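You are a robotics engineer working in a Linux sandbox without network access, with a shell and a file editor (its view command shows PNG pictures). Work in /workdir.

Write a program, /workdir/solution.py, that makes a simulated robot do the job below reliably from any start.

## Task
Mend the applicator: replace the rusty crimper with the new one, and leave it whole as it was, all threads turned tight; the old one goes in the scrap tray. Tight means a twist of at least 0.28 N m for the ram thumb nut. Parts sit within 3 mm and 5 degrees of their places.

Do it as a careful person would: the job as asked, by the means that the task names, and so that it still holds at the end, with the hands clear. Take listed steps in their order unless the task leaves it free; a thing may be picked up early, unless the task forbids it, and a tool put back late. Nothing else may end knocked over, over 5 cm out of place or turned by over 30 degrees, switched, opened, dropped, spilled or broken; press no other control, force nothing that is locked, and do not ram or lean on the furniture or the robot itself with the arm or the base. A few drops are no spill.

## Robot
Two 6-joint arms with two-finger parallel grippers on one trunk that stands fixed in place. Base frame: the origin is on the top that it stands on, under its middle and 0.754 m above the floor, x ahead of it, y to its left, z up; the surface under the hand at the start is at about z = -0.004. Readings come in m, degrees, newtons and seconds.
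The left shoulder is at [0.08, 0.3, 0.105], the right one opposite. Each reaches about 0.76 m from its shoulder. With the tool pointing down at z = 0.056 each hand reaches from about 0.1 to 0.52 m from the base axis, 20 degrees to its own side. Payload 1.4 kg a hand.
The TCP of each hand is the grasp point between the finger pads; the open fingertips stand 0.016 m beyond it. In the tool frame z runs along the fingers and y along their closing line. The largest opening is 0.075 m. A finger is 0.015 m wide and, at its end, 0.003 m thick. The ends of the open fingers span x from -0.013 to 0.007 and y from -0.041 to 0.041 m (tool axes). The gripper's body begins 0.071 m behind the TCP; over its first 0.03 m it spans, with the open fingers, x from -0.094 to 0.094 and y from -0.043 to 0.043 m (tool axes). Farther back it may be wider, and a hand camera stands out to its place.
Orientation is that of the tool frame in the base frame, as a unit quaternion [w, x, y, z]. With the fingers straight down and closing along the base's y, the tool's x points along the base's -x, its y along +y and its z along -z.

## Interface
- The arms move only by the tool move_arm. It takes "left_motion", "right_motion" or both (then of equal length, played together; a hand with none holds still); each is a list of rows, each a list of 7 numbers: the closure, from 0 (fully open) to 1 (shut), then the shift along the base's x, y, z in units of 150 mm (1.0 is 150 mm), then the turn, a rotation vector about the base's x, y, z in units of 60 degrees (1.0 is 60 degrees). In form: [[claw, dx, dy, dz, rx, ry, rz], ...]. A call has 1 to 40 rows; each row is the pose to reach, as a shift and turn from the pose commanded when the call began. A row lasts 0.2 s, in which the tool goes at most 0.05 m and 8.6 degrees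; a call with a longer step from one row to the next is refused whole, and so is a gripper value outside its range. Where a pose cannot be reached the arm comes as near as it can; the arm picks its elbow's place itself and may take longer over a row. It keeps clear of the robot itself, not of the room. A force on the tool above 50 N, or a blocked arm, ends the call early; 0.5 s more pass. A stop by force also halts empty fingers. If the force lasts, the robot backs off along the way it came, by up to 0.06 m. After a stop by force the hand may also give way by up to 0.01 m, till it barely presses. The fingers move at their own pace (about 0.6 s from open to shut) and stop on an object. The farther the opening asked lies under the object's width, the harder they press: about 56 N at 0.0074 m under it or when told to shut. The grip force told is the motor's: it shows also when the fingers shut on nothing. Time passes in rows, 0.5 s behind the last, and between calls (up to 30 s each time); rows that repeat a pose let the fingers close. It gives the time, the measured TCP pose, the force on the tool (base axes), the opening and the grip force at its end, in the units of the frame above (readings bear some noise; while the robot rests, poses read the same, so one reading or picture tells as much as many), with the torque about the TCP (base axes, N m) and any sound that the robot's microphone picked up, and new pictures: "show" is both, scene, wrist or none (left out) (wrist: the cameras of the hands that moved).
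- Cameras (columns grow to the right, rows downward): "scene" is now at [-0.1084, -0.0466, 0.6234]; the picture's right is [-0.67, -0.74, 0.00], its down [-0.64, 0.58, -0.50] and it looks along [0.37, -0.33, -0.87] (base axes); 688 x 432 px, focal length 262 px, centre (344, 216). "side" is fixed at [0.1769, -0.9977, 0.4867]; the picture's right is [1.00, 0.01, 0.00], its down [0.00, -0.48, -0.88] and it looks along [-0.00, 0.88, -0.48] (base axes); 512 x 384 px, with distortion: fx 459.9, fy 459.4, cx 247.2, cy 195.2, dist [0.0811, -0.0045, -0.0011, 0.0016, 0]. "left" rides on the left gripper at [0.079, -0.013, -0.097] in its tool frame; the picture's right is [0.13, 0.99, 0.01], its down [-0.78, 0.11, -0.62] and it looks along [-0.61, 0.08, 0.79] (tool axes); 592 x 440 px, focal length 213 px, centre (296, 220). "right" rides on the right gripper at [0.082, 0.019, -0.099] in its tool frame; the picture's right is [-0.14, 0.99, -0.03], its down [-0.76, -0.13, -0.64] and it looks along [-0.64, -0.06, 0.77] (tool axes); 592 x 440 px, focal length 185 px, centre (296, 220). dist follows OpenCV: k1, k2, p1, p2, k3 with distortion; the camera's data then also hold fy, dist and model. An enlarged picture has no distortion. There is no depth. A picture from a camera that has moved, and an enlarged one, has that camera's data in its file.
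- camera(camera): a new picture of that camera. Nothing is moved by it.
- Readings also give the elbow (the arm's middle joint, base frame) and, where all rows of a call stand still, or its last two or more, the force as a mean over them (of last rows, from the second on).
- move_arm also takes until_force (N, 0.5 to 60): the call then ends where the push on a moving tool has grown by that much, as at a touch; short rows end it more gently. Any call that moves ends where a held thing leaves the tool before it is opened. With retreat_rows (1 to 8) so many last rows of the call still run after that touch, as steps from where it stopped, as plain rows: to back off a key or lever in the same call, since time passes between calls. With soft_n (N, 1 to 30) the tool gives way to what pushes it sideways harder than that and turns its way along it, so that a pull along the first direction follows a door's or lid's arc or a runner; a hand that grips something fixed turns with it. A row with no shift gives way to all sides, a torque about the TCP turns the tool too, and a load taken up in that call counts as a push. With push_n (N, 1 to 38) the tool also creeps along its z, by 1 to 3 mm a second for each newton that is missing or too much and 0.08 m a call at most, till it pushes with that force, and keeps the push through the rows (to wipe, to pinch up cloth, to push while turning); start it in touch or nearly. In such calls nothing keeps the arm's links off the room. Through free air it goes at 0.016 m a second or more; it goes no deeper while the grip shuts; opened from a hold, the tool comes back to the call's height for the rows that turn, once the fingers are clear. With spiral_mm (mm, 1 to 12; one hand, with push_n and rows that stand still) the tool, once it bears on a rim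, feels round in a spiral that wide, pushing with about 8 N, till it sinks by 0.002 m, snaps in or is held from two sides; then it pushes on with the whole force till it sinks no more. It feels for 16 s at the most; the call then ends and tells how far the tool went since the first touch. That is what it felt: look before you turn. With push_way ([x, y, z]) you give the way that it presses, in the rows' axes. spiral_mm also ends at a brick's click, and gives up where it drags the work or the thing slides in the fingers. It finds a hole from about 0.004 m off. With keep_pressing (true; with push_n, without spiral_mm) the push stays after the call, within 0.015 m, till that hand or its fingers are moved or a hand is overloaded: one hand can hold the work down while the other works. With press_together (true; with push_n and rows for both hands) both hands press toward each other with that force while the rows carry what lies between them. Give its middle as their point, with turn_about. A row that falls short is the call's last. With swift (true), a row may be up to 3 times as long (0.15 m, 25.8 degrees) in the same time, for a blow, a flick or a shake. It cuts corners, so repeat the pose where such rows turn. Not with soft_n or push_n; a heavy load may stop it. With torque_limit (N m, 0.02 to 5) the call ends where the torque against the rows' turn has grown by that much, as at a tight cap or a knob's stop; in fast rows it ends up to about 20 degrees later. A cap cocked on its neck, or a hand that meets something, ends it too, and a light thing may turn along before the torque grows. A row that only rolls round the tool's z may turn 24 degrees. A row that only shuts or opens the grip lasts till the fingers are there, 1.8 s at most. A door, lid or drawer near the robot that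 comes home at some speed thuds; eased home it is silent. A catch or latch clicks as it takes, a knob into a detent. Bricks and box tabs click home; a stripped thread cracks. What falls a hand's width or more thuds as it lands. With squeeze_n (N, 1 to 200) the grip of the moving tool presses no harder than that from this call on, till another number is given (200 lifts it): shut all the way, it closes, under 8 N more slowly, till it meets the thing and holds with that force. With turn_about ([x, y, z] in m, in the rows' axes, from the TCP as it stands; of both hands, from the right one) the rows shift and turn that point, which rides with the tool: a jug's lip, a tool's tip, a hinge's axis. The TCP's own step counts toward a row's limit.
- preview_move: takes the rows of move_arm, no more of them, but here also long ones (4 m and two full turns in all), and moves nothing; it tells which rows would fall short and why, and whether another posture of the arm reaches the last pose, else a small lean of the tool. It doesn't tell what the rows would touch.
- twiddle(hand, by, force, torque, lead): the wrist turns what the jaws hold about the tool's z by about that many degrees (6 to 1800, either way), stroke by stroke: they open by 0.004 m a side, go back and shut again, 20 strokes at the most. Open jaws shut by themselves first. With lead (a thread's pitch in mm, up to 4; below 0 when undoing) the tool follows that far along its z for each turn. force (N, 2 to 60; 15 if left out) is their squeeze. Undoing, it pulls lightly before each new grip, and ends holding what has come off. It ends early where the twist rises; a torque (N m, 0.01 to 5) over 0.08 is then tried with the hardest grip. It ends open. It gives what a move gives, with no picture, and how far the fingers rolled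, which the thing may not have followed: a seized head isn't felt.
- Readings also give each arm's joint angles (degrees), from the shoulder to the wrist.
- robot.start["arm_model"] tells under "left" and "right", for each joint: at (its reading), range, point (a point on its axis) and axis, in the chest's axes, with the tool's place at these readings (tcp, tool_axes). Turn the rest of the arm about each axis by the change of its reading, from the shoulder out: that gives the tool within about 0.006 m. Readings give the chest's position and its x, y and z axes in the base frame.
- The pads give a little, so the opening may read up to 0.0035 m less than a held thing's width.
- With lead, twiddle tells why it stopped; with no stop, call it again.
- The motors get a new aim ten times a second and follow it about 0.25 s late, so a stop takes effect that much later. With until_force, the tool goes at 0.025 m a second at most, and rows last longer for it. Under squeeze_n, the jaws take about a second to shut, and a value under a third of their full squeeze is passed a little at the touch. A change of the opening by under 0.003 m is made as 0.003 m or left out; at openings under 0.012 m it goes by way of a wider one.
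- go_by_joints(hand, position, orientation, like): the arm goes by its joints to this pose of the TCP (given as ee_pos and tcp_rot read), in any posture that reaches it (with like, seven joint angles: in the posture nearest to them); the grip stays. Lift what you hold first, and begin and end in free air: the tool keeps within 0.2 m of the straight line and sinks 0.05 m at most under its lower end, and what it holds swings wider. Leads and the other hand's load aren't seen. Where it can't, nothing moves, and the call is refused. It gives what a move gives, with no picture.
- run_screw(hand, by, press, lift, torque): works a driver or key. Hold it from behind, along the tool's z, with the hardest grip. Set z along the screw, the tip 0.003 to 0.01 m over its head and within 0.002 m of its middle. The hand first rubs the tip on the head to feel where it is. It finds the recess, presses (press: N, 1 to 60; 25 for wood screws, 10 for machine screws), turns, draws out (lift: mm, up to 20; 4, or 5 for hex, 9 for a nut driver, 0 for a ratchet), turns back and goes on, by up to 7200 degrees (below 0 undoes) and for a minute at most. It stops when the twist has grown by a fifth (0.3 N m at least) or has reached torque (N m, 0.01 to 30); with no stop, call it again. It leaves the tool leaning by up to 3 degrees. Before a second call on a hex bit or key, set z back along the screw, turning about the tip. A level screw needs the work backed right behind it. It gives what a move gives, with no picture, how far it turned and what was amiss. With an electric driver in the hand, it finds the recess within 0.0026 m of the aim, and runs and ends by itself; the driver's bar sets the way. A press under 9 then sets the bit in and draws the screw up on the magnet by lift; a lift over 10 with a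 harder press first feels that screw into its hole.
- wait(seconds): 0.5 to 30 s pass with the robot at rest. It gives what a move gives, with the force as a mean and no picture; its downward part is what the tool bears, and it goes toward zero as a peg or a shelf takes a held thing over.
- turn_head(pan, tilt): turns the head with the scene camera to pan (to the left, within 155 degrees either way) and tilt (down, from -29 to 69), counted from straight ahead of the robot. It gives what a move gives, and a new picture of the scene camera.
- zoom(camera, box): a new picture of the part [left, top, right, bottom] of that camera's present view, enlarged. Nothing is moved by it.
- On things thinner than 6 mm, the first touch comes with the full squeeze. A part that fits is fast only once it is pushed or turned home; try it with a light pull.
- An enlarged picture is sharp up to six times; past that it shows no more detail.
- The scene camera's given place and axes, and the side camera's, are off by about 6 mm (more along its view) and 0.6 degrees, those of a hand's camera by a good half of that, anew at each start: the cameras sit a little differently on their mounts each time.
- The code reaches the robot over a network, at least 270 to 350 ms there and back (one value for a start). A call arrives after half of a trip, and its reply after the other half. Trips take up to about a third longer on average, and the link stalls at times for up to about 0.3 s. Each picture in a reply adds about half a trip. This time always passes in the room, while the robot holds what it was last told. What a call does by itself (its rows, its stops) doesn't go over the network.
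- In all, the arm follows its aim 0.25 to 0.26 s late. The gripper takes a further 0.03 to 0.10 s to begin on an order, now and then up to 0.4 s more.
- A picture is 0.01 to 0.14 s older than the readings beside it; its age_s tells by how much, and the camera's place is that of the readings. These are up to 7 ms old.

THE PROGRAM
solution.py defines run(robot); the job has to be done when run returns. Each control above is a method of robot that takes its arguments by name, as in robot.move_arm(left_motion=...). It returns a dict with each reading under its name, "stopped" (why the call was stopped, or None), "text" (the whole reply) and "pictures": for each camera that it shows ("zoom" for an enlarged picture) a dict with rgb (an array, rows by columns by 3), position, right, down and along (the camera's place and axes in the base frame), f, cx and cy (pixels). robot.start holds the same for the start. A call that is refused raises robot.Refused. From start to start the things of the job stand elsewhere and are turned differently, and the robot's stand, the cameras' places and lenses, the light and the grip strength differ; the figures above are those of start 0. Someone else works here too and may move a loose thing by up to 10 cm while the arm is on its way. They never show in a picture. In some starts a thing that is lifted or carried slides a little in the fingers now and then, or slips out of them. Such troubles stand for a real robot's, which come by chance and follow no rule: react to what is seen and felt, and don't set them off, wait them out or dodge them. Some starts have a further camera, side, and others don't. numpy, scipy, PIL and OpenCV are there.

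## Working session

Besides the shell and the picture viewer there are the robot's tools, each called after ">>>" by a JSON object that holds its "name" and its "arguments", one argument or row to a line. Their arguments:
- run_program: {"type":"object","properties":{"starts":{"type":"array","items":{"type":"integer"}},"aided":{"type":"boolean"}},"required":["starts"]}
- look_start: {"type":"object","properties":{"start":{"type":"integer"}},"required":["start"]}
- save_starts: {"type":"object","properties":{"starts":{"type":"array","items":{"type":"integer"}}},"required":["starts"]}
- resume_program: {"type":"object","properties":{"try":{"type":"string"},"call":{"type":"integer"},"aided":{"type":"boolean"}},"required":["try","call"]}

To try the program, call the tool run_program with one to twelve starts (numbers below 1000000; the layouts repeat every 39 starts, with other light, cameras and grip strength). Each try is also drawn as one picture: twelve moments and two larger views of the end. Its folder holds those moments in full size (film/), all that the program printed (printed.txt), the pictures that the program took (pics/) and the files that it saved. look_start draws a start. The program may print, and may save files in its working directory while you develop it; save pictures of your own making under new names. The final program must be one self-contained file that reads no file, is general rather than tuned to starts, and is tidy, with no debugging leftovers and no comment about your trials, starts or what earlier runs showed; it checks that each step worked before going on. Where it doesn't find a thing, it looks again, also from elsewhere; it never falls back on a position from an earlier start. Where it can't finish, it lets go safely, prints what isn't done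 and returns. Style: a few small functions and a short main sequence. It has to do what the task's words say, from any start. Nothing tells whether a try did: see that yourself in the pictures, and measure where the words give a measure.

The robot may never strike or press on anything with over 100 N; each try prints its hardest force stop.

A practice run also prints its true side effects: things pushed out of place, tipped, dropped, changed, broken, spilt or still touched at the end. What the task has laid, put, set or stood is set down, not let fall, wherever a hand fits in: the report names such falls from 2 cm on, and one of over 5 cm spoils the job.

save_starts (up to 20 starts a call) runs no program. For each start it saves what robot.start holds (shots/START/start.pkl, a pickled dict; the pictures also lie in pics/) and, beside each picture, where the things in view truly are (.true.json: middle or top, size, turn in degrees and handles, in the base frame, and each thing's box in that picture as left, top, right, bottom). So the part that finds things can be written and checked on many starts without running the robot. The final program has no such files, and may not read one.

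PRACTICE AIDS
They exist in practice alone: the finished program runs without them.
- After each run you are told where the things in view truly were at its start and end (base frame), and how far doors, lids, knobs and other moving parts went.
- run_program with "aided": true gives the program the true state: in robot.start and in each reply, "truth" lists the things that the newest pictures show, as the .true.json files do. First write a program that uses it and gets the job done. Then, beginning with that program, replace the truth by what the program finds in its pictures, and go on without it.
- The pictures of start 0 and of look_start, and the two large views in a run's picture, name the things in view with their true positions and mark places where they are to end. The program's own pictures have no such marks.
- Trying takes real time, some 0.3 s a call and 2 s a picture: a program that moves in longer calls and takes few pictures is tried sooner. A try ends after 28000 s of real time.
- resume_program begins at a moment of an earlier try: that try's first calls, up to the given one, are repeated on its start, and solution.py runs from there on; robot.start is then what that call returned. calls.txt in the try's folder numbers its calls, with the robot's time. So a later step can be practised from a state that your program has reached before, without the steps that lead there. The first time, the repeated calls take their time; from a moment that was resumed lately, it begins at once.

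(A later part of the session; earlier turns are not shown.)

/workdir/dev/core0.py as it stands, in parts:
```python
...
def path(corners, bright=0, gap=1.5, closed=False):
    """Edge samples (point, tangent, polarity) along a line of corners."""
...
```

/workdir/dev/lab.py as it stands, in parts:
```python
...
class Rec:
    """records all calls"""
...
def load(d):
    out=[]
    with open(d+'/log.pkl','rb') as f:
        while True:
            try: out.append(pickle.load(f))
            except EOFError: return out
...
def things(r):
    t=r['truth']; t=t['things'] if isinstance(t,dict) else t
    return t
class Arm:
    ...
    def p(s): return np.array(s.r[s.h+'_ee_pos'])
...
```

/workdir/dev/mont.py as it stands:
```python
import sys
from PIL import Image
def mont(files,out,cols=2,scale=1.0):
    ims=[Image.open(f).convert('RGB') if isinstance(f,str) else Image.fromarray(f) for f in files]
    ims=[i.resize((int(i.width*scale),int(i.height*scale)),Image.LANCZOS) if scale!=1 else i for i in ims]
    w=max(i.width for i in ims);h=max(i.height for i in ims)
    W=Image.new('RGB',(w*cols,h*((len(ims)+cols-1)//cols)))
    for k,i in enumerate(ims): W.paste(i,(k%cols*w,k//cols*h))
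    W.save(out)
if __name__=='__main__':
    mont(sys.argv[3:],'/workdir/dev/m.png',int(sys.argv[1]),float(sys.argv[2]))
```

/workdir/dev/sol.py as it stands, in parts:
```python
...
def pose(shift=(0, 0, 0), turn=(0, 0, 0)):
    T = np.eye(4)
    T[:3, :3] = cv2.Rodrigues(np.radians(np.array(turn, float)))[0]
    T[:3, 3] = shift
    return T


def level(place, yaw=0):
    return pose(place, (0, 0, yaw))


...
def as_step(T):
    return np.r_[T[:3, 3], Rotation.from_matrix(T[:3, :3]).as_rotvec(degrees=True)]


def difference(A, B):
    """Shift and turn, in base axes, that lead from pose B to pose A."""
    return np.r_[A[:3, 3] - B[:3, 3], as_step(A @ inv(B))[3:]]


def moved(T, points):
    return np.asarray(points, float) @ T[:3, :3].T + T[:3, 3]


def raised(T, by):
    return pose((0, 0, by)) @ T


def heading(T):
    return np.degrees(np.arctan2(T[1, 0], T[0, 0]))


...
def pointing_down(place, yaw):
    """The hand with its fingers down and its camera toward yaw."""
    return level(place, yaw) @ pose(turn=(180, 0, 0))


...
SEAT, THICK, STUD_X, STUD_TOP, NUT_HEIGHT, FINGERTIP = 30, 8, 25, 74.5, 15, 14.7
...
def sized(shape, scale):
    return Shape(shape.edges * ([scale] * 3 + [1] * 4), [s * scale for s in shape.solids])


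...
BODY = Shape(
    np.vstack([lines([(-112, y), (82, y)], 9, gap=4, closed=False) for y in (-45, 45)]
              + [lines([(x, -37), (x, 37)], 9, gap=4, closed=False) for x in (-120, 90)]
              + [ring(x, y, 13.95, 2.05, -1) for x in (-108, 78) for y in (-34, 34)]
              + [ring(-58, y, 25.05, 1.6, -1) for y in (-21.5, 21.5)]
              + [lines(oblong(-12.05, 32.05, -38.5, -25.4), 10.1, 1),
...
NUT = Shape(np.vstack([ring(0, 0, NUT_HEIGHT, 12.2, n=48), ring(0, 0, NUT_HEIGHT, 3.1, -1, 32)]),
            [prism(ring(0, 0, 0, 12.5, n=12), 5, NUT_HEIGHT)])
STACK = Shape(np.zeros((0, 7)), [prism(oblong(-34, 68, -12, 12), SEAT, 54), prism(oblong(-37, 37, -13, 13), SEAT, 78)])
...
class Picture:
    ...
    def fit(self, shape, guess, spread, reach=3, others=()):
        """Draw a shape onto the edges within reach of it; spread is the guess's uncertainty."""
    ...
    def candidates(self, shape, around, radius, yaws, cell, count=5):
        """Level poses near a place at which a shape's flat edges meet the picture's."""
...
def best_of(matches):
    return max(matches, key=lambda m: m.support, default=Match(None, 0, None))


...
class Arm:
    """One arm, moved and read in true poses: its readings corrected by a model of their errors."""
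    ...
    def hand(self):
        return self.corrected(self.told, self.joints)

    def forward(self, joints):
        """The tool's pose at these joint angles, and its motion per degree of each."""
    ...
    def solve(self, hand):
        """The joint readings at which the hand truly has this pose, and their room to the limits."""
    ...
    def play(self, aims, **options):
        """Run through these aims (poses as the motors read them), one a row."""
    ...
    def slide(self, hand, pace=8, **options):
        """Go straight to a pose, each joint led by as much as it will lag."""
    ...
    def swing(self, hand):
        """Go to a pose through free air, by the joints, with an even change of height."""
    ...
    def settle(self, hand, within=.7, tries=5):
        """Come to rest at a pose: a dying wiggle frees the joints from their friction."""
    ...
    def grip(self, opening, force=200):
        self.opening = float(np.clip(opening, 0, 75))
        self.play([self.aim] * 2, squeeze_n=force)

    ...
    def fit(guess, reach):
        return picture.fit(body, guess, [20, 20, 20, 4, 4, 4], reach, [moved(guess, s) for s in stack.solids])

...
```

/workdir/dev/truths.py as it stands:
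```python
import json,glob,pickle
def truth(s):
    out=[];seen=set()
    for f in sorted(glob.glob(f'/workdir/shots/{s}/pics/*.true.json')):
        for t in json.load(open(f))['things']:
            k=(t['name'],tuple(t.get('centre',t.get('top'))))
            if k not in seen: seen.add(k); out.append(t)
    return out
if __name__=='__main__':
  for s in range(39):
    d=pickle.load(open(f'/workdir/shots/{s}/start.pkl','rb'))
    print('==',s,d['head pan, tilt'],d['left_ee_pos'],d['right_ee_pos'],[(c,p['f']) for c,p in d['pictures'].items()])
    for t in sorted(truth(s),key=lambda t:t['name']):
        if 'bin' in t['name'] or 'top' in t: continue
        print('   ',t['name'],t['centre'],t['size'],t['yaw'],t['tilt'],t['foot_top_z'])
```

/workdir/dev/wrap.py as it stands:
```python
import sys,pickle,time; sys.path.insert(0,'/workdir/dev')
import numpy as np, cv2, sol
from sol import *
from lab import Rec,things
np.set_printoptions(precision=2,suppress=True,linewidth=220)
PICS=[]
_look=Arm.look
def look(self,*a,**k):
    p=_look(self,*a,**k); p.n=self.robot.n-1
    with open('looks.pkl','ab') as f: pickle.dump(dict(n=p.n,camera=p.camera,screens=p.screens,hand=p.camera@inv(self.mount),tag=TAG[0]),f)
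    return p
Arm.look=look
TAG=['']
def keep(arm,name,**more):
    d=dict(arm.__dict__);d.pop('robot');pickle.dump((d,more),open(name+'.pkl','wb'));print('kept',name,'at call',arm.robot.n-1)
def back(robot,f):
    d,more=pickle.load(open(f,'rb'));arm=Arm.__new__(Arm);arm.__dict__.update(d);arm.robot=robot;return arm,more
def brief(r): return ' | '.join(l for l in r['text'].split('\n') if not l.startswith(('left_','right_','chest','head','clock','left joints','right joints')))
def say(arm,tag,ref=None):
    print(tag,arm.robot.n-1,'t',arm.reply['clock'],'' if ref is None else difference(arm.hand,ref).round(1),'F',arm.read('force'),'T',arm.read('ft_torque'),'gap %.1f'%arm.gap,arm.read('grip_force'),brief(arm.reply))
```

View /workdir/dev/m.png

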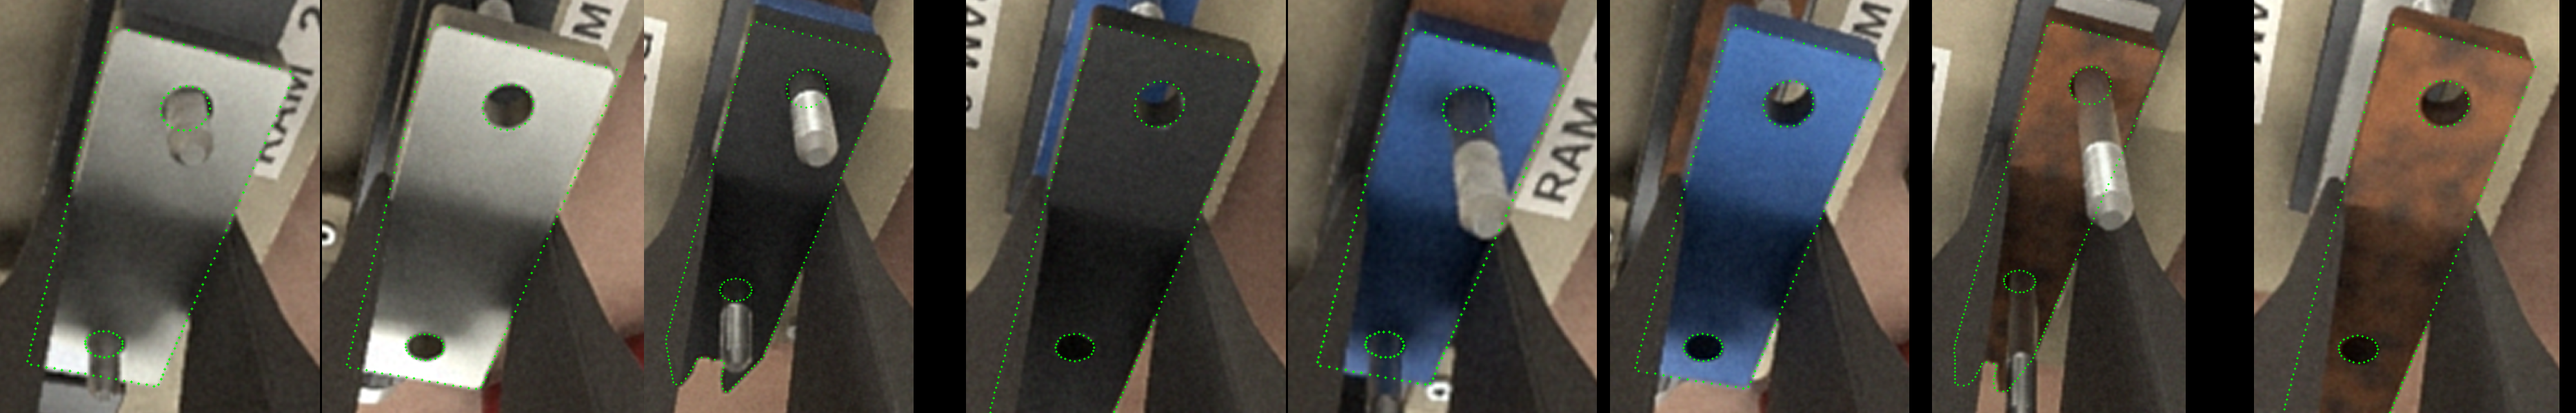

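```bash
cd /workdir/dev && cat > t5.py <<'EOF'
from off import *
from truths import truth
class Fake:
    def __init__(s,i): s.start=pickle.load(open(f'/workdir/shots/{i}/start.pkl','rb'))
    def camera(s,camera): return s.start
if __name__=='__main__':
  for s in range(39):
    T=truth(s);r=Fake(s);side='left' if r.start['head pan, tilt'][0]>0 else 'right';arm=Arm(r,side)
    if s==0: print(sorted({t['name'] for t in T}),arm.foot,arm.limits)
    out=f'{s:2d} {side[0]}'
    for t in T:
        if 'centre' not in t: continue
        n=t['name']
        if 'tray' in n or 'new' in n or n=='applicator':
            c=1000*np.array(t['centre']);d=c-arm.foot
            room=[arm.solve(pointing_down((c[0],c[1],z),t['yaw']+f))[1] for f in(0,180) for z in(30,100)]
            out+=f" | {n[:5]} {c[0]:.0f},{c[1]:.0f} y{t['yaw']:.0f} r{np.hypot(*d[:2]):.0f} b{np.degrees(np.arctan2(d[1],d[0])):.0f} "+','.join(f'{x:.0f}' for x in room)
    print(out)
EOF
python3 t5.py
```

```text
['blue spacer', 'clamp plate', 'crimper', 'crimper rest', 'guides bin', 'leaflet', 'outer punch', 'pawls bin', 'ram thumb nut', 'rusty crimper', 'scrap tray', 'shims bin', 'spacers bin', 'washers bin'] [  59.8 -299.7    0. ] [[-148.  173.]
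 [ -88.  118.]
 [   2.  175.]
 [ -88.   88.]
 [   2.  178.]
 [-118.  118.]]
 0 r | scrap 215,-62 y-116 r284 b57 32,17,-54,-54
 1 l | scrap 266,465 y-135 r264 b39 33,18,-54,-54
 2 l | scrap 119,499 y-51 r208 b73 35,18,5,5
 3 r | scrap 183,-58 y-61 r271 b63 34,18,2,2
 4 l | scrap 185,623 y-84 r346 b69 27,12,-31,-31
 5 l | scrap 335,423 y-60 r301 b24 30,18,33,18
 6 r | scrap 216,-86 y-134 r265 b54 33,18,-53,-53
 7 r | scrap 180,-51 y-100 r276 b64 33,17,-43,-43
 8 l | scrap 268,519 y-96 r302 b46 32,16,-19,-19
 9 l | scrap 163,658 y-142 r373 b74 25,10,-22,-22
10 l | scrap 210,503 y-75 r252 b53 34,18,-2,-2
11 l | scrap 234,634 y-74 r377 b62 25,9,-13,-13
12 r | scrap 147,-31 y-87 r283 b72 33,17,-37,-37
13 l | scrap 358,520 y-100 r371 b36 25,10,-13,-13
14 l | scrap 136,524 y-56 r237 b71 35,18,0,0
15 l | scrap 229,623 y-114 r365 b62 25,10,-58,-58
16 l | scrap 176,505 y-95 r236 b60 35,18,-32,-32
17 l | scrap 340,529 y-75 r362 b39 28,13,10,10
18 l | scrap 183,471 y-124 r211 b54 35,18,-60,-60
19 l | scrap 256,571 y-57 r334 b54 31,15,14,14
20 l | scrap 208,516 y-100 r262 b56 34,18,-33,-33
21 l | scrap 145,492 y-136 r210 b66 35,18,-34,-34
22 r | scrap 173,-97 y-94 r232 b61 35,18,-31,-31
23 r | scrap 128,93 y-108 r399 b80 20,4,-53,-53
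24 r | scrap 332,-92 y-93 r343 b37 29,14,-6,-6
25 r | scrap 187,87 y-75 r407 b72 19,3,-25,-25
26 l | scrap 307,580 y-65 r373 b49 27,12,11,11
27 l | scrap 163,457 y-129 r188 b57 35,18,-54,-54
28 l | scrap 370,390 y-95 r323 b16 31,16,14,14
29 l | scrap 110,484 y-141 r191 b75 34,17,-17,-17
30 l | scrap 158,648 y-70 r362 b74 26,11,-22,-22
31 l | scrap 326,417 y-128 r291 b24 32,17,-29,-29
32 l | scrap 146,466 y-127 r187 b63 35,18,-49,-49
33 l | scrap 335,398 y-86 r292 b20 33,18,21,18
34 l | scrap 174,554 y-125 r278 b66 33,17,-49,-49
35 l | scrap 177,584 y-102 r307 b68 31,15,-50,-50
36 l | scrap 309,591 y-67 r383 b49 25,10,8,8
37 r | scrap 124,-33 y-86 r275 b77 33,17,-41,-41
38 l | scrap 292,621 y-106 r396 b54 20,5,-40,-40
```

```bash
cd /workdir/dev && sed -i "s/if 'tray' in n or 'new' in n or n=='applicator':/if n in('crimper','rusty crimper'):/" t5.py && python3 t5.py | tail -39
```

```text
 0 r | crimp 174,-456 y-58 r194 b-54 -57,-57,35,18 | rusty 255,-347 y-84 r201 b-14 21,15,34,17
 1 l | crimp 331,-53 y66 r445 b-52 14,-4,5,5 | rusty 251,184 y-96 r223 b-31 14,14,35,18
 2 l | crimp 302,143 y82 r288 b-33 33,18,11,11 | rusty 242,314 y-92 r183 b4 33,16,32,15
 3 r | crimp 344,-505 y-63 r350 b-36 -31,-31,27,12 | rusty 293,-302 y-86 r233 b-1 34,18,35,18
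 4 l | crimp 211,119 y73 r236 b-50 35,18,5,5 | rusty 264,328 y-91 r206 b8 34,17,31,16
 5 l | crimp 149,58 y-111 r258 b-70 -14,-14,34,18 | rusty 284,140 y-96 r275 b-36 7,7,34,18
 6 r | crimp 280,-534 y-97 r321 b-47 -5,-5,31,16 | rusty 272,-340 y-88 r216 b-11 27,17,35,18
 7 r | crimp 173,-549 y76 r273 b-66 33,18,-17,-17 | rusty 270,-350 y-85 r216 b-13 21,16,35,18
 8 l | crimp 227,108 y-103 r254 b-49 1,1,34,18 | rusty 304,214 y-97 r259 b-19 25,18,35,18
 9 l | crimp 144,194 y91 r135 b-52 31,14,-10,-10 | rusty 235,325 y-89 r177 b8 33,15,32,14
10 l | crimp 363,136 y-54 r345 b-28 -33,-33,28,13 | rusty 267,278 y-91 r208 b-6 34,17,34,17
11 l | crimp 326,158 y84 r302 b-28 33,17,14,14 | rusty 210,347 y-86 r157 b17 31,14,29,12
12 r | crimp 282,-513 y109 r308 b-44 31,16,-30,-30 | rusty 308,-311 y-84 r248 b-3 30,18,35,18
13 l | crimp 250,126 y-74 r258 b-42 -24,-24,34,18 | rusty 263,288 y-89 r203 b-3 34,16,34,17
14 l | crimp 344,61 y-113 r371 b-40 18,15,27,12 | rusty 271,281 y-93 r212 b-5 34,17,34,17
15 l | crimp 236,169 y-69 r219 b-37 -22,-22,35,18 | rusty 247,317 y-91 r188 b5 33,16,33,15
16 l | crimp 232,108 y-77 r258 b-48 -28,-28,34,18 | rusty 255,305 y-91 r195 b1 33,16,33,16
17 l | crimp 153,237 y-113 r113 b-34 23,6,26,9 | rusty 249,314 y-92 r190 b4 33,16,33,15
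18 l | crimp 348,13 y-101 r407 b-45 -0,-0,21,6 | rusty 247,235 y-93 r198 b-19 25,15,34,17
19 l | crimp 370,205 y-99 r324 b-17 28,17,32,17 | rusty 250,294 y-92 r190 b-2 33,16,33,16
20 l | crimp 246,81 y125 r287 b-50 32,17,-56,-56 | rusty 268,241 y-88 r216 b-16 22,16,35,18
21 l | crimp 211,105 y-116 r247 b-52 12,12,35,18 | rusty 235,284 y-94 r176 b-5 32,15,32,15
22 r | crimp 368,-470 y-78 r352 b-29 -7,-7,28,13 | rusty 281,-339 y-84 r225 b-10 23,17,35,18
23 r | crimp 240,-370 y-60 r193 b-21 -13,-13,35,18 | rusty 177,-230 y-87 r136 b31 30,13,19,8
24 r | crimp 392,-406 y-96 r349 b-18 24,16,30,15 | rusty 294,-367 y-84 r244 b-16 16,16,35,18
25 r | crimp 348,-409 y-87 r308 b-21 12,12,32,17 | rusty 279,-212 y-88 r236 b22 35,18,19,17
26 l | crimp 231,131 y-134 r240 b-45 35,18,35,18 | rusty 217,330 y-95 r160 b11 32,14,28,12
27 l | crimp 109,140 y-104 r167 b-73 -21,-21,34,16 | rusty 248,301 y-96 r188 b0 33,16,33,15
28 l | crimp 255,-52 y-65 r402 b-61 -58,-58,19,3 | rusty 292,158 y-95 r272 b-31 10,10,34,18
29 l | crimp 50,136 y-71 r164 b-94 -32,-32,34,16 | rusty 216,203 y-89 r184 b-32 8,8,34,17
30 l | crimp 332,124 y-84 r324 b-33 -4,-4,31,15 | rusty 230,330 y-86 r173 b10 32,15,32,14
31 l | crimp 306,-21 y-130 r404 b-53 22,11,24,9 | rusty 266,154 y-94 r252 b-35 6,6,35,18
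32 l | crimp 295,148 y65 r280 b-33 34,18,29,18 | rusty 231,298 y-95 r171 b-1 32,14,31,14
33 l | crimp 126,58 y-100 r251 b-75 -32,-32,34,18 | rusty 287,137 y-96 r279 b-36 7,7,34,18
34 l | crimp 212,73 y-99 r273 b-56 -12,-12,34,18 | rusty 244,318 y-92 r185 b6 33,16,32,15
35 l | crimp 242,191 y-120 r212 b-31 34,17,34,17 | rusty 271,340 y-92 r215 b11 34,17,27,17
36 l | crimp 292,128 y125 r289 b-37 32,17,-40,-40 | rusty 236,339 y-96 r180 b13 33,16,24,14
37 r | crimp 146,-471 y-81 r191 b-63 -39,-39,35,18 | rusty 244,-346 y-92 r190 b-14 29,15,34,16
38 l | crimp 130,173 y-89 r145 b-61 -23,-23,32,15 | rusty 246,324 y-92 r187 b7 33,16,32,15
```

```bash
cd /workdir && cat > solution.py <<'EOF'
import sys; sys.path.insert(0,'/workdir/dev')
from wrap import *
def run(robot):
    robot=Rec(robot);t0=time.time()
    arm=Arm(robot,'left')
    def pv(hands):
        rows=[[0,*(difference(h,arm.aim)/([150]*3+[60]*3))] for h in hands]
        return robot.preview_move(left_motion=np.array(rows).tolist())
    for r in(200,100):
        q=pv([pointing_down(arm.foot+[r,0,z],90) for z in(100,20)]);print({k:v for k,v in q.items() if k!='pictures'})
    good=pv([pointing_down(arm.foot+[200,0,z],90) for z in(20,)])['text'];print(good)
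    for b in(0,-60):
      for z in(16,30,100):
        out=[]
        for roll in(-110,-90,-60,-30,0,30,60,90,110):
            lo,hi=60,220
            while hi-lo>5:
                r=(lo+hi)/2
                q=pv([pointing_down(moved(level(arm.foot,b),(r,0,z)),b+180+roll)])
                if 'short' in q['text'] and 'row 1' in q['text']: lo=r
                else: hi=r
            out.append(int(hi))
        print(b,z,out)
    print(time.time()-t0,robot.wait(seconds=.5)['clock'])
EOF
```

```text
(no output)
```

>>> {"name": "run_program", "arguments": {
  "starts": [17],
  "aided": true
}}

```text
start 17: the program ran to its end; ended at 104 s after 275 calls; force stops 0; side effects: none; picture: runs/011_start17/film.png
truly, at the start (base frame, m): crimper middle [0.153, 0.237, 0.015], turned -113.0 degrees; blue spacer middle [0.25, 0.332, 0.041], turned -92.0 degrees; outer punch middle [0.25, 0.317, 0.05], turned -92.0 degrees; clamp plate middle [0.25, 0.332, 0.058], turned -92.0 degrees; ram thumb nut middle [0.251, 0.358, 0.072], turned -147.0 degrees; ram thumb nut middle [0.249, 0.306, 0.071], turned 1.0 degrees; rusty crimper middle [0.249, 0.314, 0.033], turned -92.0 degrees; scrap tray top [0.34, 0.529, 0.001], turned -75.0 degrees; leaflet middle [0.526, 0.327, 0.122], turned -86.0 degrees; anvils bin middle [0.612, -0.311, 0.062], turned -91.0 degrees; scrap tray middle [0.34, 0.529, 0.01], turned -75.0 degrees; crimper rest middle [0.164, 0.232, 0.004], turned -80.0 degrees; dowels bin middle [0.618, -0.149, 0.062], turned -92.0 degrees; spacers bin middle [0.624, 0.013, 0.062], turned -93.0 degrees; guides bin middle [0.646, 0.624, 0.062], turned -93.0 degrees
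truly, at the end (base frame, m): crimper middle [0.153, 0.237, 0.015], turned -113.0 degrees; blue spacer middle [0.25, 0.332, 0.041], turned -92.0 degrees; outer punch middle [0.25, 0.317, 0.05], turned -92.0 degrees; clamp plate middle [0.25, 0.332, 0.058], turned -92.0 degrees; ram thumb nut middle [0.251, 0.358, 0.072], turned -147.0 degrees; ram thumb nut middle [0.249, 0.306, 0.071], turned 1.0 degrees; rusty crimper middle [0.249, 0.314, 0.033], turned -92.0 degrees; scrap tray top [0.34, 0.529, 0.001], turned -75.0 degrees; leaflet middle [0.526, 0.327, 0.122], turned -86.0 degrees; anvils bin middle [0.612, -0.311, 0.062], turned -91.0 degrees; scrap tray middle [0.34, 0.529, 0.01], turned -75.0 degrees; crimper rest middle [0.164, 0.232, 0.004], turned -80.0 degrees; dowels bin middle [0.618, -0.149, 0.062], turned -92.0 degrees; spacers bin middle [0.624, 0.013, 0.062], turned -93.0 degrees; guides bin middle [0.646, 0.624, 0.062], turned -93.0 degrees
: 0, 'foot_top_z': [0.011, 0.019]}, {'name': 'blue spacer', 'centre': [0.25, 0.332, 0.041], 'size': [0.072, 0.023, 0.008], 'yaw': -92.0, 'tilt': 0, 'foot_top_z': [0.037, 0.046]}, {'name': 'outer punch', 'centre': [0.25, 0.317, 0.05], 'size': [0.101, 0.025, 0.008], 'yaw': -92.0, 'tilt': 0, 'foot_top_z': [0.046, 0.054]}, {'name': 'clamp plate', 'centre': [0.25, 0.332, 0.058], 'size': [0.072, 0.027, 0.008], 'yaw': -92.0, 'tilt': 0, 'foot_top_z': [0.054, 0.062]}, {'name': 'ram thumb nut', 'centre': [0.251, 0.358, 0.072], 'size': [0.026, 0.026, 0.016], 'yaw': -147.0, 'tilt': 0, 'foot_top_z': [0.064, 0.08]}, {'name': 'ram thumb nut', 'centre': [0.249, 0.306, 0.071], 'size': [0.026, 0.026, 0.016], 'yaw': 1.0, 'tilt': 0, 'foot_top_z': [0.063, 0.078]}, {'name': 'rusty crimper', 'centre': [0.249, 0.314, 0.033], 'size':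 [0.108, 0.021, 0.008], 'yaw': -92.0, 'tilt': 0, 'foot_top_z': [0.029, 0.037]}, {'name': 'scrap tray', 'top': [0.34, 0.529, 0.001], 'size': [0.132, 0.083], 'yaw': -75.0}, {'name': 'leaflet', 'centre': [0.526, 0.327, 0.122], 'size': [0.397, 0.182, 0.251], 'yaw': -86.0, 'tilt': 0, 'foot_top_z': [-0.003, 0.248]}, {'name': 'anvils bin', 'centre': [0.612, -0.311, 0.062], 'size': [0.155, 0.243, 0.129], 'yaw': -91.0, 'tilt': 0, 'foot_top_z': [-0.003, 0.126], 'handles': [[0.493, -0.308, 0.064]]}, {'name': 'scrap tray', 'centre': [0.34, 0.529, 0.01], 'size': [0.142, 0.093, 0.027], 'yaw': -75.0, 'tilt': 0, 'foot_top_z': [-0.003, 0.024]}, {'name': 'crimper rest', 'centre': [0.164, 0.232, 0.004], 'size': [0.094, 0.041, 0.014], 'yaw': -80.0, 'tilt': 0, 'foot_top_z': [-0.003, 0.011]}, {'name': 'dowels bin', 'centre': [0.618, -0.149, 0.062], 'size': [0.155, 0.243, 0.129], 'yaw': -92.0, 'tilt': 0, 'foot_top_z': [-0.003, 0.126], 'handles': [[0.499, -0.146, 0.064]]}, {'name': 'spacers bin', 'centre': [0.624, 0.013, 0.062], 'size': [0.155, 0.243, 0.129], 'yaw': -93.0, 'tilt': 0, 'foot_top_z': [-0.003, 0.126], 'handles': [[0.505, 0.018, 0.064]]}, {'name': 'guides bin', 'centre': [0.646, 0.624, 0.062], 'size': [0.155, 0.243, 0.129], 'yaw': -93.0, 'tilt': 0, 'foot_top_z': [-0.003, 0.126], 'handles': [[0.528, 0.63, 0.064]]}]}
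every row is in reach
0 16 [140, 125, 115, 160, 165, 110, 115, 130, 140]
0 30 [140, 130, 120, 155, 160, 85, 120, 130, 140]
0 100 [120, 115, 110, 95, 110, 85, 110, 115, 120]
-60 16 [180, 160, 160, 160, 170, 120, 120, 155, 160]
-60 30 [170, 160, 150, 155, 165, 110, 120, 145, 155]
-60 100 [125, 115, 110, 95, 110, 85, 110, 115, 125]
49.25547933578491 103.4
```

```bash
cd /workdir && cut -c1-700 runs/011_start17/printed.txt | head -4
```

```text
{'stopped': None, 'text': 'every row is in reach', 'every row is in reach': '', 'truth': [{'name': 'crimper', 'centre': [0.153, 0.237, 0.015], 'size': [0.108, 0.021, 0.008], 'yaw': -113.0, 'tilt': 0, 'foot_top_z': [0.011, 0.019]}, {'name': 'blue spacer', 'centre': [0.25, 0.332, 0.041], 'size': [0.072, 0.023, 0.008], 'yaw': -92.0, 'tilt': 0, 'foot_top_z': [0.037, 0.046]}, {'name': 'outer punch', 'centre': [0.25, 0.317, 0.05], 'size': [0.101, 0.025, 0.008], 'yaw': -92.0, 'tilt': 0, 'foot_top_z': [0.046, 0.054]}, {'name': 'clamp plate', 'centre': [0.25, 0.332, 0.058], 'size': [0.072, 0.027, 0.008], 'yaw': -92.0, 'tilt': 0, 'foot_top_z': [0.054, 0.062]}, {'name': 'ram thumb nut', 'centre': [0.25
{'stopped': None, 'text': "left hand would fall short: row 1, 2 (row 1: the arm would meet the robot's body; short by 0.013 m and 5.0 degrees; no clear posture reaches the last pose from here; it does with the tool turned by [0.0, 30.0, 0.0] degrees about the base axes)", 'left hand would fall short': "row 1, 2 (row 1: the arm would meet the robot's body; short by 0.013 m and 5.0 degrees; no clear posture reaches the last pose from here; it does with the tool turned by [0.0, 30.0, 0.0] degrees about the base axes)", 'truth': [{'name': 'crimper', 'centre': [0.153, 0.237, 0.015], 'size': [0.108, 0.021, 0.008], 'yaw': -113.0, 'tilt': 0, 'foot_top_z':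 [0.011, 0.019]}, {'name': 'blue spacer', 'ce
every row is in reach
0 16 [140, 125, 115, 160, 165, 110, 115, 130, 140]
```

View /workdir/runs/011_start17/film.png

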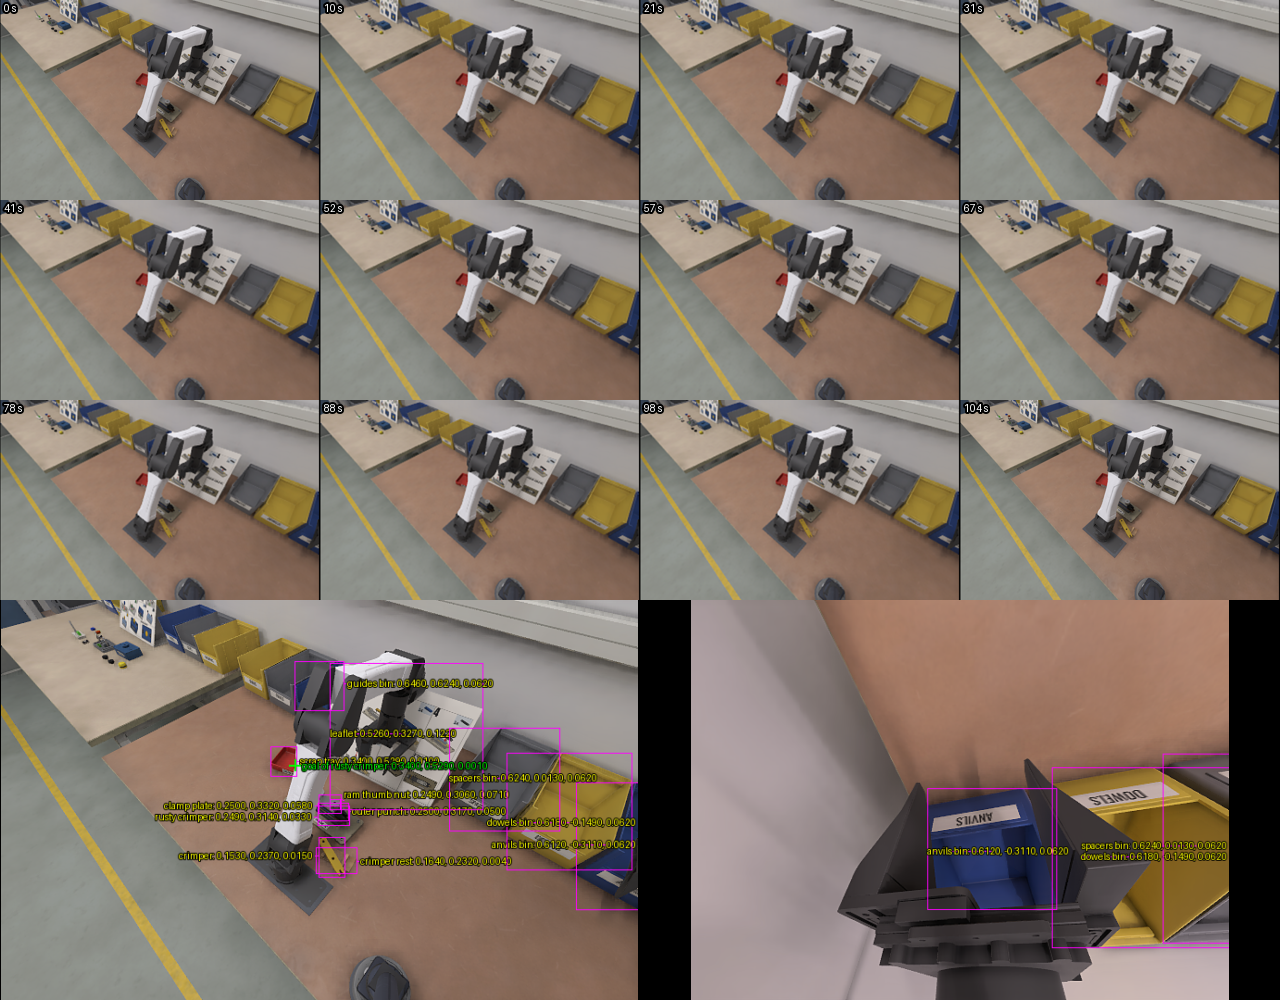

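```bash
cd /workdir && cat > solution.py <<'EOF'
import sys; sys.path.insert(0,'/workdir/dev')
from wrap import *
def run(robot):
    robot=Rec(robot);t0=time.time()
    arm,m=back(robot,'/workdir/runs/009_start2/nuts.pkl');body,k=m['body'],m['k']
    allb=[moved(body,s*k) for s in BODY.solids];nut=sized(NUT,k)
    def tr():
        r=robot.camera(camera=arm.side)
        return [(t['centre'],t['yaw'],t['tilt']) for t in things(r) if 'nut' in t['name']]
    for i,(px,sx) in enumerate(((30,25),(-30,-25))):
        P=body@pose((px,85,0));G=pointing_down((0,0,6*k+FINGERTIP),0)
        arm.swing(raised(P@G,85));arm.grip(40);arm.settle(raised(P@G,25),1.5)
        TAG[0]=('lying','nut');p=arm.look([moved(P,nut.solids[0])],25)
        M=best_of(p.fit(nut,P@pose(moved(inv(P),c[:3,3])),[5,5,.7,.3,.3,.01]) for c in p.candidates(nut,P[:3,3],15,[0],1))
        print('nut',M.support,as_step(inv(P)@M.pose));P=level(M.pose[:3,3],heading(body))
        arm.slide(P@G);arm.settle(P@G);arm.grip(0);say(arm,'grip',P@G)
        arm.slide(raised(P@G,85),20)
        S=body@pose((sx*k,0,STUD_TOP*k+4))
        arm.swing(raised(S@G,5));arm.settle(S@G)
        TAG[0]=('held','nut');g=arm.hand@inv(G);p=arm.look([moved(g,nut.solids[0])],15);M=p.fit(nut,g,[3,1,.7,.5,1,.01])
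        print('in hand',M.support,as_step(inv(g)@M.pose));G=inv(M.pose)@arm.hand
        TAG[0]=('body',);p=arm.look(allb);B=p.fit(sized(BODY,k),body,[1,1,1,.3,.3,.3],3,[moved(g,nut.solids[0])]+[moved(body,s*k) for s in STACK.solids])
        print('body',B.support,as_step(inv(body)@B.pose))
        G=pointing_down(G[:3,3],0);S=level(moved(B.pose,(sx*k,0,STUD_TOP*k+4)),heading(body))
        arm.settle(S@G);say(arm,'over',S@G)
        S=level(moved(B.pose,(sx*k,0,62*k)),heading(body))
        for z in(12,8,5,2):
            arm.slide(raised(S@G,z),2);say(arm,'down%d'%z,S@G)
        print(tr())
        yaw=0
        for stroke in range(14):
            z=difference(arm.hand,S@G)[2]
            aims=[arm.forward(arm.solve(raised(S@level((0,0,0),a)@G,z-(3 if stroke<2 else .3)))[0])[0] for a in np.arange(yaw-8,-185,-8)]
            ok=arm.play(aims,torque_limit=.4);say(arm,'stroke%d'%stroke,S@level((0,0,0),-184)@G);print('    ',arm.joints,tr())
            if not ok: break
            z=difference(arm.hand,S@G)[2]
            arm.grip(40);G=pointing_down((0,0,G[2,3]),0)
            arm.play([arm.forward(arm.solve(raised(S@level((0,0,0),a)@G,z))[0])[0] for a in np.linspace(-170,0,10)],swift=True)
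            arm.settle(raised(S@G,max(0,5-stroke*.5)),1);arm.grip(0)
        if i==0:
            for j in range(14):
                arm.play([arm.aim@pose(turn=(0,0,1.5))]*2);say(arm,'more%d'%j);print('    ',arm.joints,difference(arm.aim,arm.told),tr())
        arm.grip(40);arm.slide(raised(arm.hand,25));print(tr())
    print(time.time()-t0)
EOF
```

```text
(no output)
```

>>> {"name": "resume_program", "arguments": {
  "try": "009_start2",
  "call": 216,
  "aided": true
}}

```text
start 2: the program ran to its end; ended at 1050 s after 226 calls; force stops 0; side effects: the hand isn't clear of ar nut0; picture: runs/012_start2/film.png
truly, at the start (base frame, m): crimper middle [0.302, 0.143, 0.01], turned 82.0 degrees; blue spacer middle [0.242, 0.331, 0.036], turned -92.0 degrees; outer punch middle [0.242, 0.317, 0.044], turned -92.0 degrees; clamp plate middle [0.242, 0.331, 0.052], turned -92.0 degrees; ram thumb nut middle [0.243, 0.356, 0.064], turned 61.0 degrees; ram thumb nut middle [0.242, 0.305, 0.065], turned 104.0 degrees; rusty crimper middle [0.242, 0.314, 0.028], turned -92.0 degrees; scrap tray top [0.119, 0.499, -0.003], turned -51.0 degrees; leaflet middle [0.521, 0.331, 0.121], turned -92.0 degrees; crimper rest middle [0.315, 0.13, -0.001], turned -108.0 degrees; anvils bin middle [0.607, -0.311, 0.051], turned -91.0 degrees; dowels bin middle [0.612, -0.149, 0.051], turned -91.0 degrees; scrap tray middle [0.119, 0.499, 0.007], turned -51.0 degrees; spacers bin middle [0.617, 0.013, 0.051], turned -92.0 degrees; guides bin middle [0.637, 0.624, 0.051], turned -92.0 degrees
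truly, at the end (base frame, m): crimper middle [0.302, 0.143, 0.01], turned 82.0 degrees; blue spacer middle [0.243, 0.331, 0.036], turned -92.0 degrees; outer punch middle [0.242, 0.317, 0.044], turned -92.0 degrees; clamp plate middle [0.243, 0.331, 0.052], turned -92.0 degrees; ram thumb nut middle [0.243, 0.356, 0.064], turned -133.0 degrees; ram thumb nut middle [0.242, 0.305, 0.064], turned -118.0 degrees; rusty crimper middle [0.242, 0.314, 0.028], turned -92.0 degrees; scrap tray top [0.119, 0.499, -0.003], turned -51.0 degrees; scrap tray middle [0.119, 0.499, 0.007], turned -51.0 degrees; anvils bin middle [0.607, -0.311, 0.051], turned -91.0 degrees; crimper rest middle [0.315, 0.13, -0.001], turned -108.0 degrees; leaflet middle [0.521, 0.331, 0.121], turned -92.0 degrees; dowels bin middle [0.612, -0.149, 0.051], turned -91.0 degrees; spacers bin middle [0.617, 0.013, 0.051], turned -92.0 degrees
 -118.0, 0)]
stroke2 166 t 897.9 [-0.9  0.7  3.7 -0.3  0.7  1.5] F [0.4 0.1 0.1] T [ 0.05 -0.49  0.04] gap 24.5 51.8 
     [  -4.9  -22.1  131.6   68.3   88.7 -102.7] [([0.243, 0.356, 0.068], 54.0, 0), ([0.242, 0.305, 0.064], -118.0, 0)]
stroke3 173 t 917.0 [-0.7  0.8  1.8  0.2  0.3  1.4] F [-0.7  0.9 -0.1] T [-0.39 -0.83  0.08] gap 24.5 52.1 
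     [  -4.3  -22.5  132.3   67.5   89.3 -102.3] [([0.243, 0.356, 0.068], -128.0, 0), ([0.242, 0.305, 0.064], -118.0, 0)]
stroke4 179 t 932.6 [-0.4  0.7  1.4  0.1  0.5  1.8] F [-0.9  1.2 -0.3] T [-0.15 -0.48  0.09] gap 24.3 52.1 
     [  -4.5  -22.2  132.2   67.5   89.  -102.1] [([0.243, 0.356, 0.067], 49.0, 0), ([0.242, 0.305, 0.064], -118.0, 0)]
stroke5 185 t 948.1 [-0.1  0.7  1.3  0.2  0.5  1.1] F [ 0.8  1.1 -0.1] T [-0.15 -0.1   0.07] gap 24.1 52.4 
     [  -4.3  -22.2  132.3   67.5   89.2 -102.6] [([0.243, 0.356, 0.067], -134.0, 0), ([0.242, 0.305, 0.064], -118.0, 0)]
stroke6 192 t 967.3 [-0.5 -0.   1.5 -0.1  0.7  2. ] F [-2.8  1.7 -3.5] T [-0.21 -1.29  0.06] gap 24.0 52.2 
     [  -4.4  -21.8  131.9   67.8   88.9 -101.8] [([0.243, 0.356, 0.066], 44.0, 0), ([0.242, 0.305, 0.064], -118.0, 0)]
stroke7 198 t 982.8 [-0.6  0.6  1.2 -0.1  0.3  0.9] F [ 1.3 -0.2  0.2] T [-0.14 -0.21  0.07] gap 23.6 52.0 
     [  -4.6  -22.4  132.4   67.5   88.9 -103. ] [([0.243, 0.356, 0.066], -140.0, 0), ([0.242, 0.305, 0.064], -118.0, 0)]
stroke8 204 t 998.3 [-0.7  0.6  0.   0.   0.5  1.2] F [-0.2 -0.3 -0.6] T [ 0.06 -0.76  0.08] gap 24.0 52.1 
     [  -4.5  -22.3  132.6   67.2   89.1 -102.5] [([0.243, 0.356, 0.065], 38.0, 0), ([0.242, 0.305, 0.064], -118.0, 0)]
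stroke9 210 t 1013.8 [-0.7  1.  -0.1 -0.1  0.3  1.2] F [ 0.4  1.3 -0.6] T [-0.07 -0.53  0.07] gap 24.1 51.7 
     [  -4.7  -22.4  132.7   67.1   88.9 -102.9] [([0.243, 0.356, 0.065], -145.0, 0), ([0.242, 0.305, 0.064], -118.0, 0)]
stroke10 216 t 1029.3 [-0.9  0.5 -0.9 -0.2  0.2  1.6] F [ 1.2 -0.8 -0.4] T [ 0.02 -0.65  0.08] gap 24.1 52.2 
     [  -4.6  -22.3  132.8   67.    88.9 -102.3] [([0.243, 0.356, 0.064], 33.0, 0), ([0.242, 0.305, 0.064], -118.0, 0)]
stroke11 222 t 1045.1 [-0.4  0.5 -1.  -0.2  0.  17.4] F [-1.5  1.4  0.1] T [-0.12 -0.02 -0.11] gap 24.3 52.3 stopped in row 22 (left hand): the torque grew by the amount asked; the commanded pose is now the measured one
     [ -4.5 -19.5 131.2  65.6  88.8 -86.4] [([0.243, 0.356, 0.064], -133.0, 0), ([0.242, 0.305, 0.064], -118.0, 0)]
[([0.243, 0.356, 0.064], -133.0, 0), ([0.242, 0.305, 0.064], -118.0, 0)]
366.0869519710541
```

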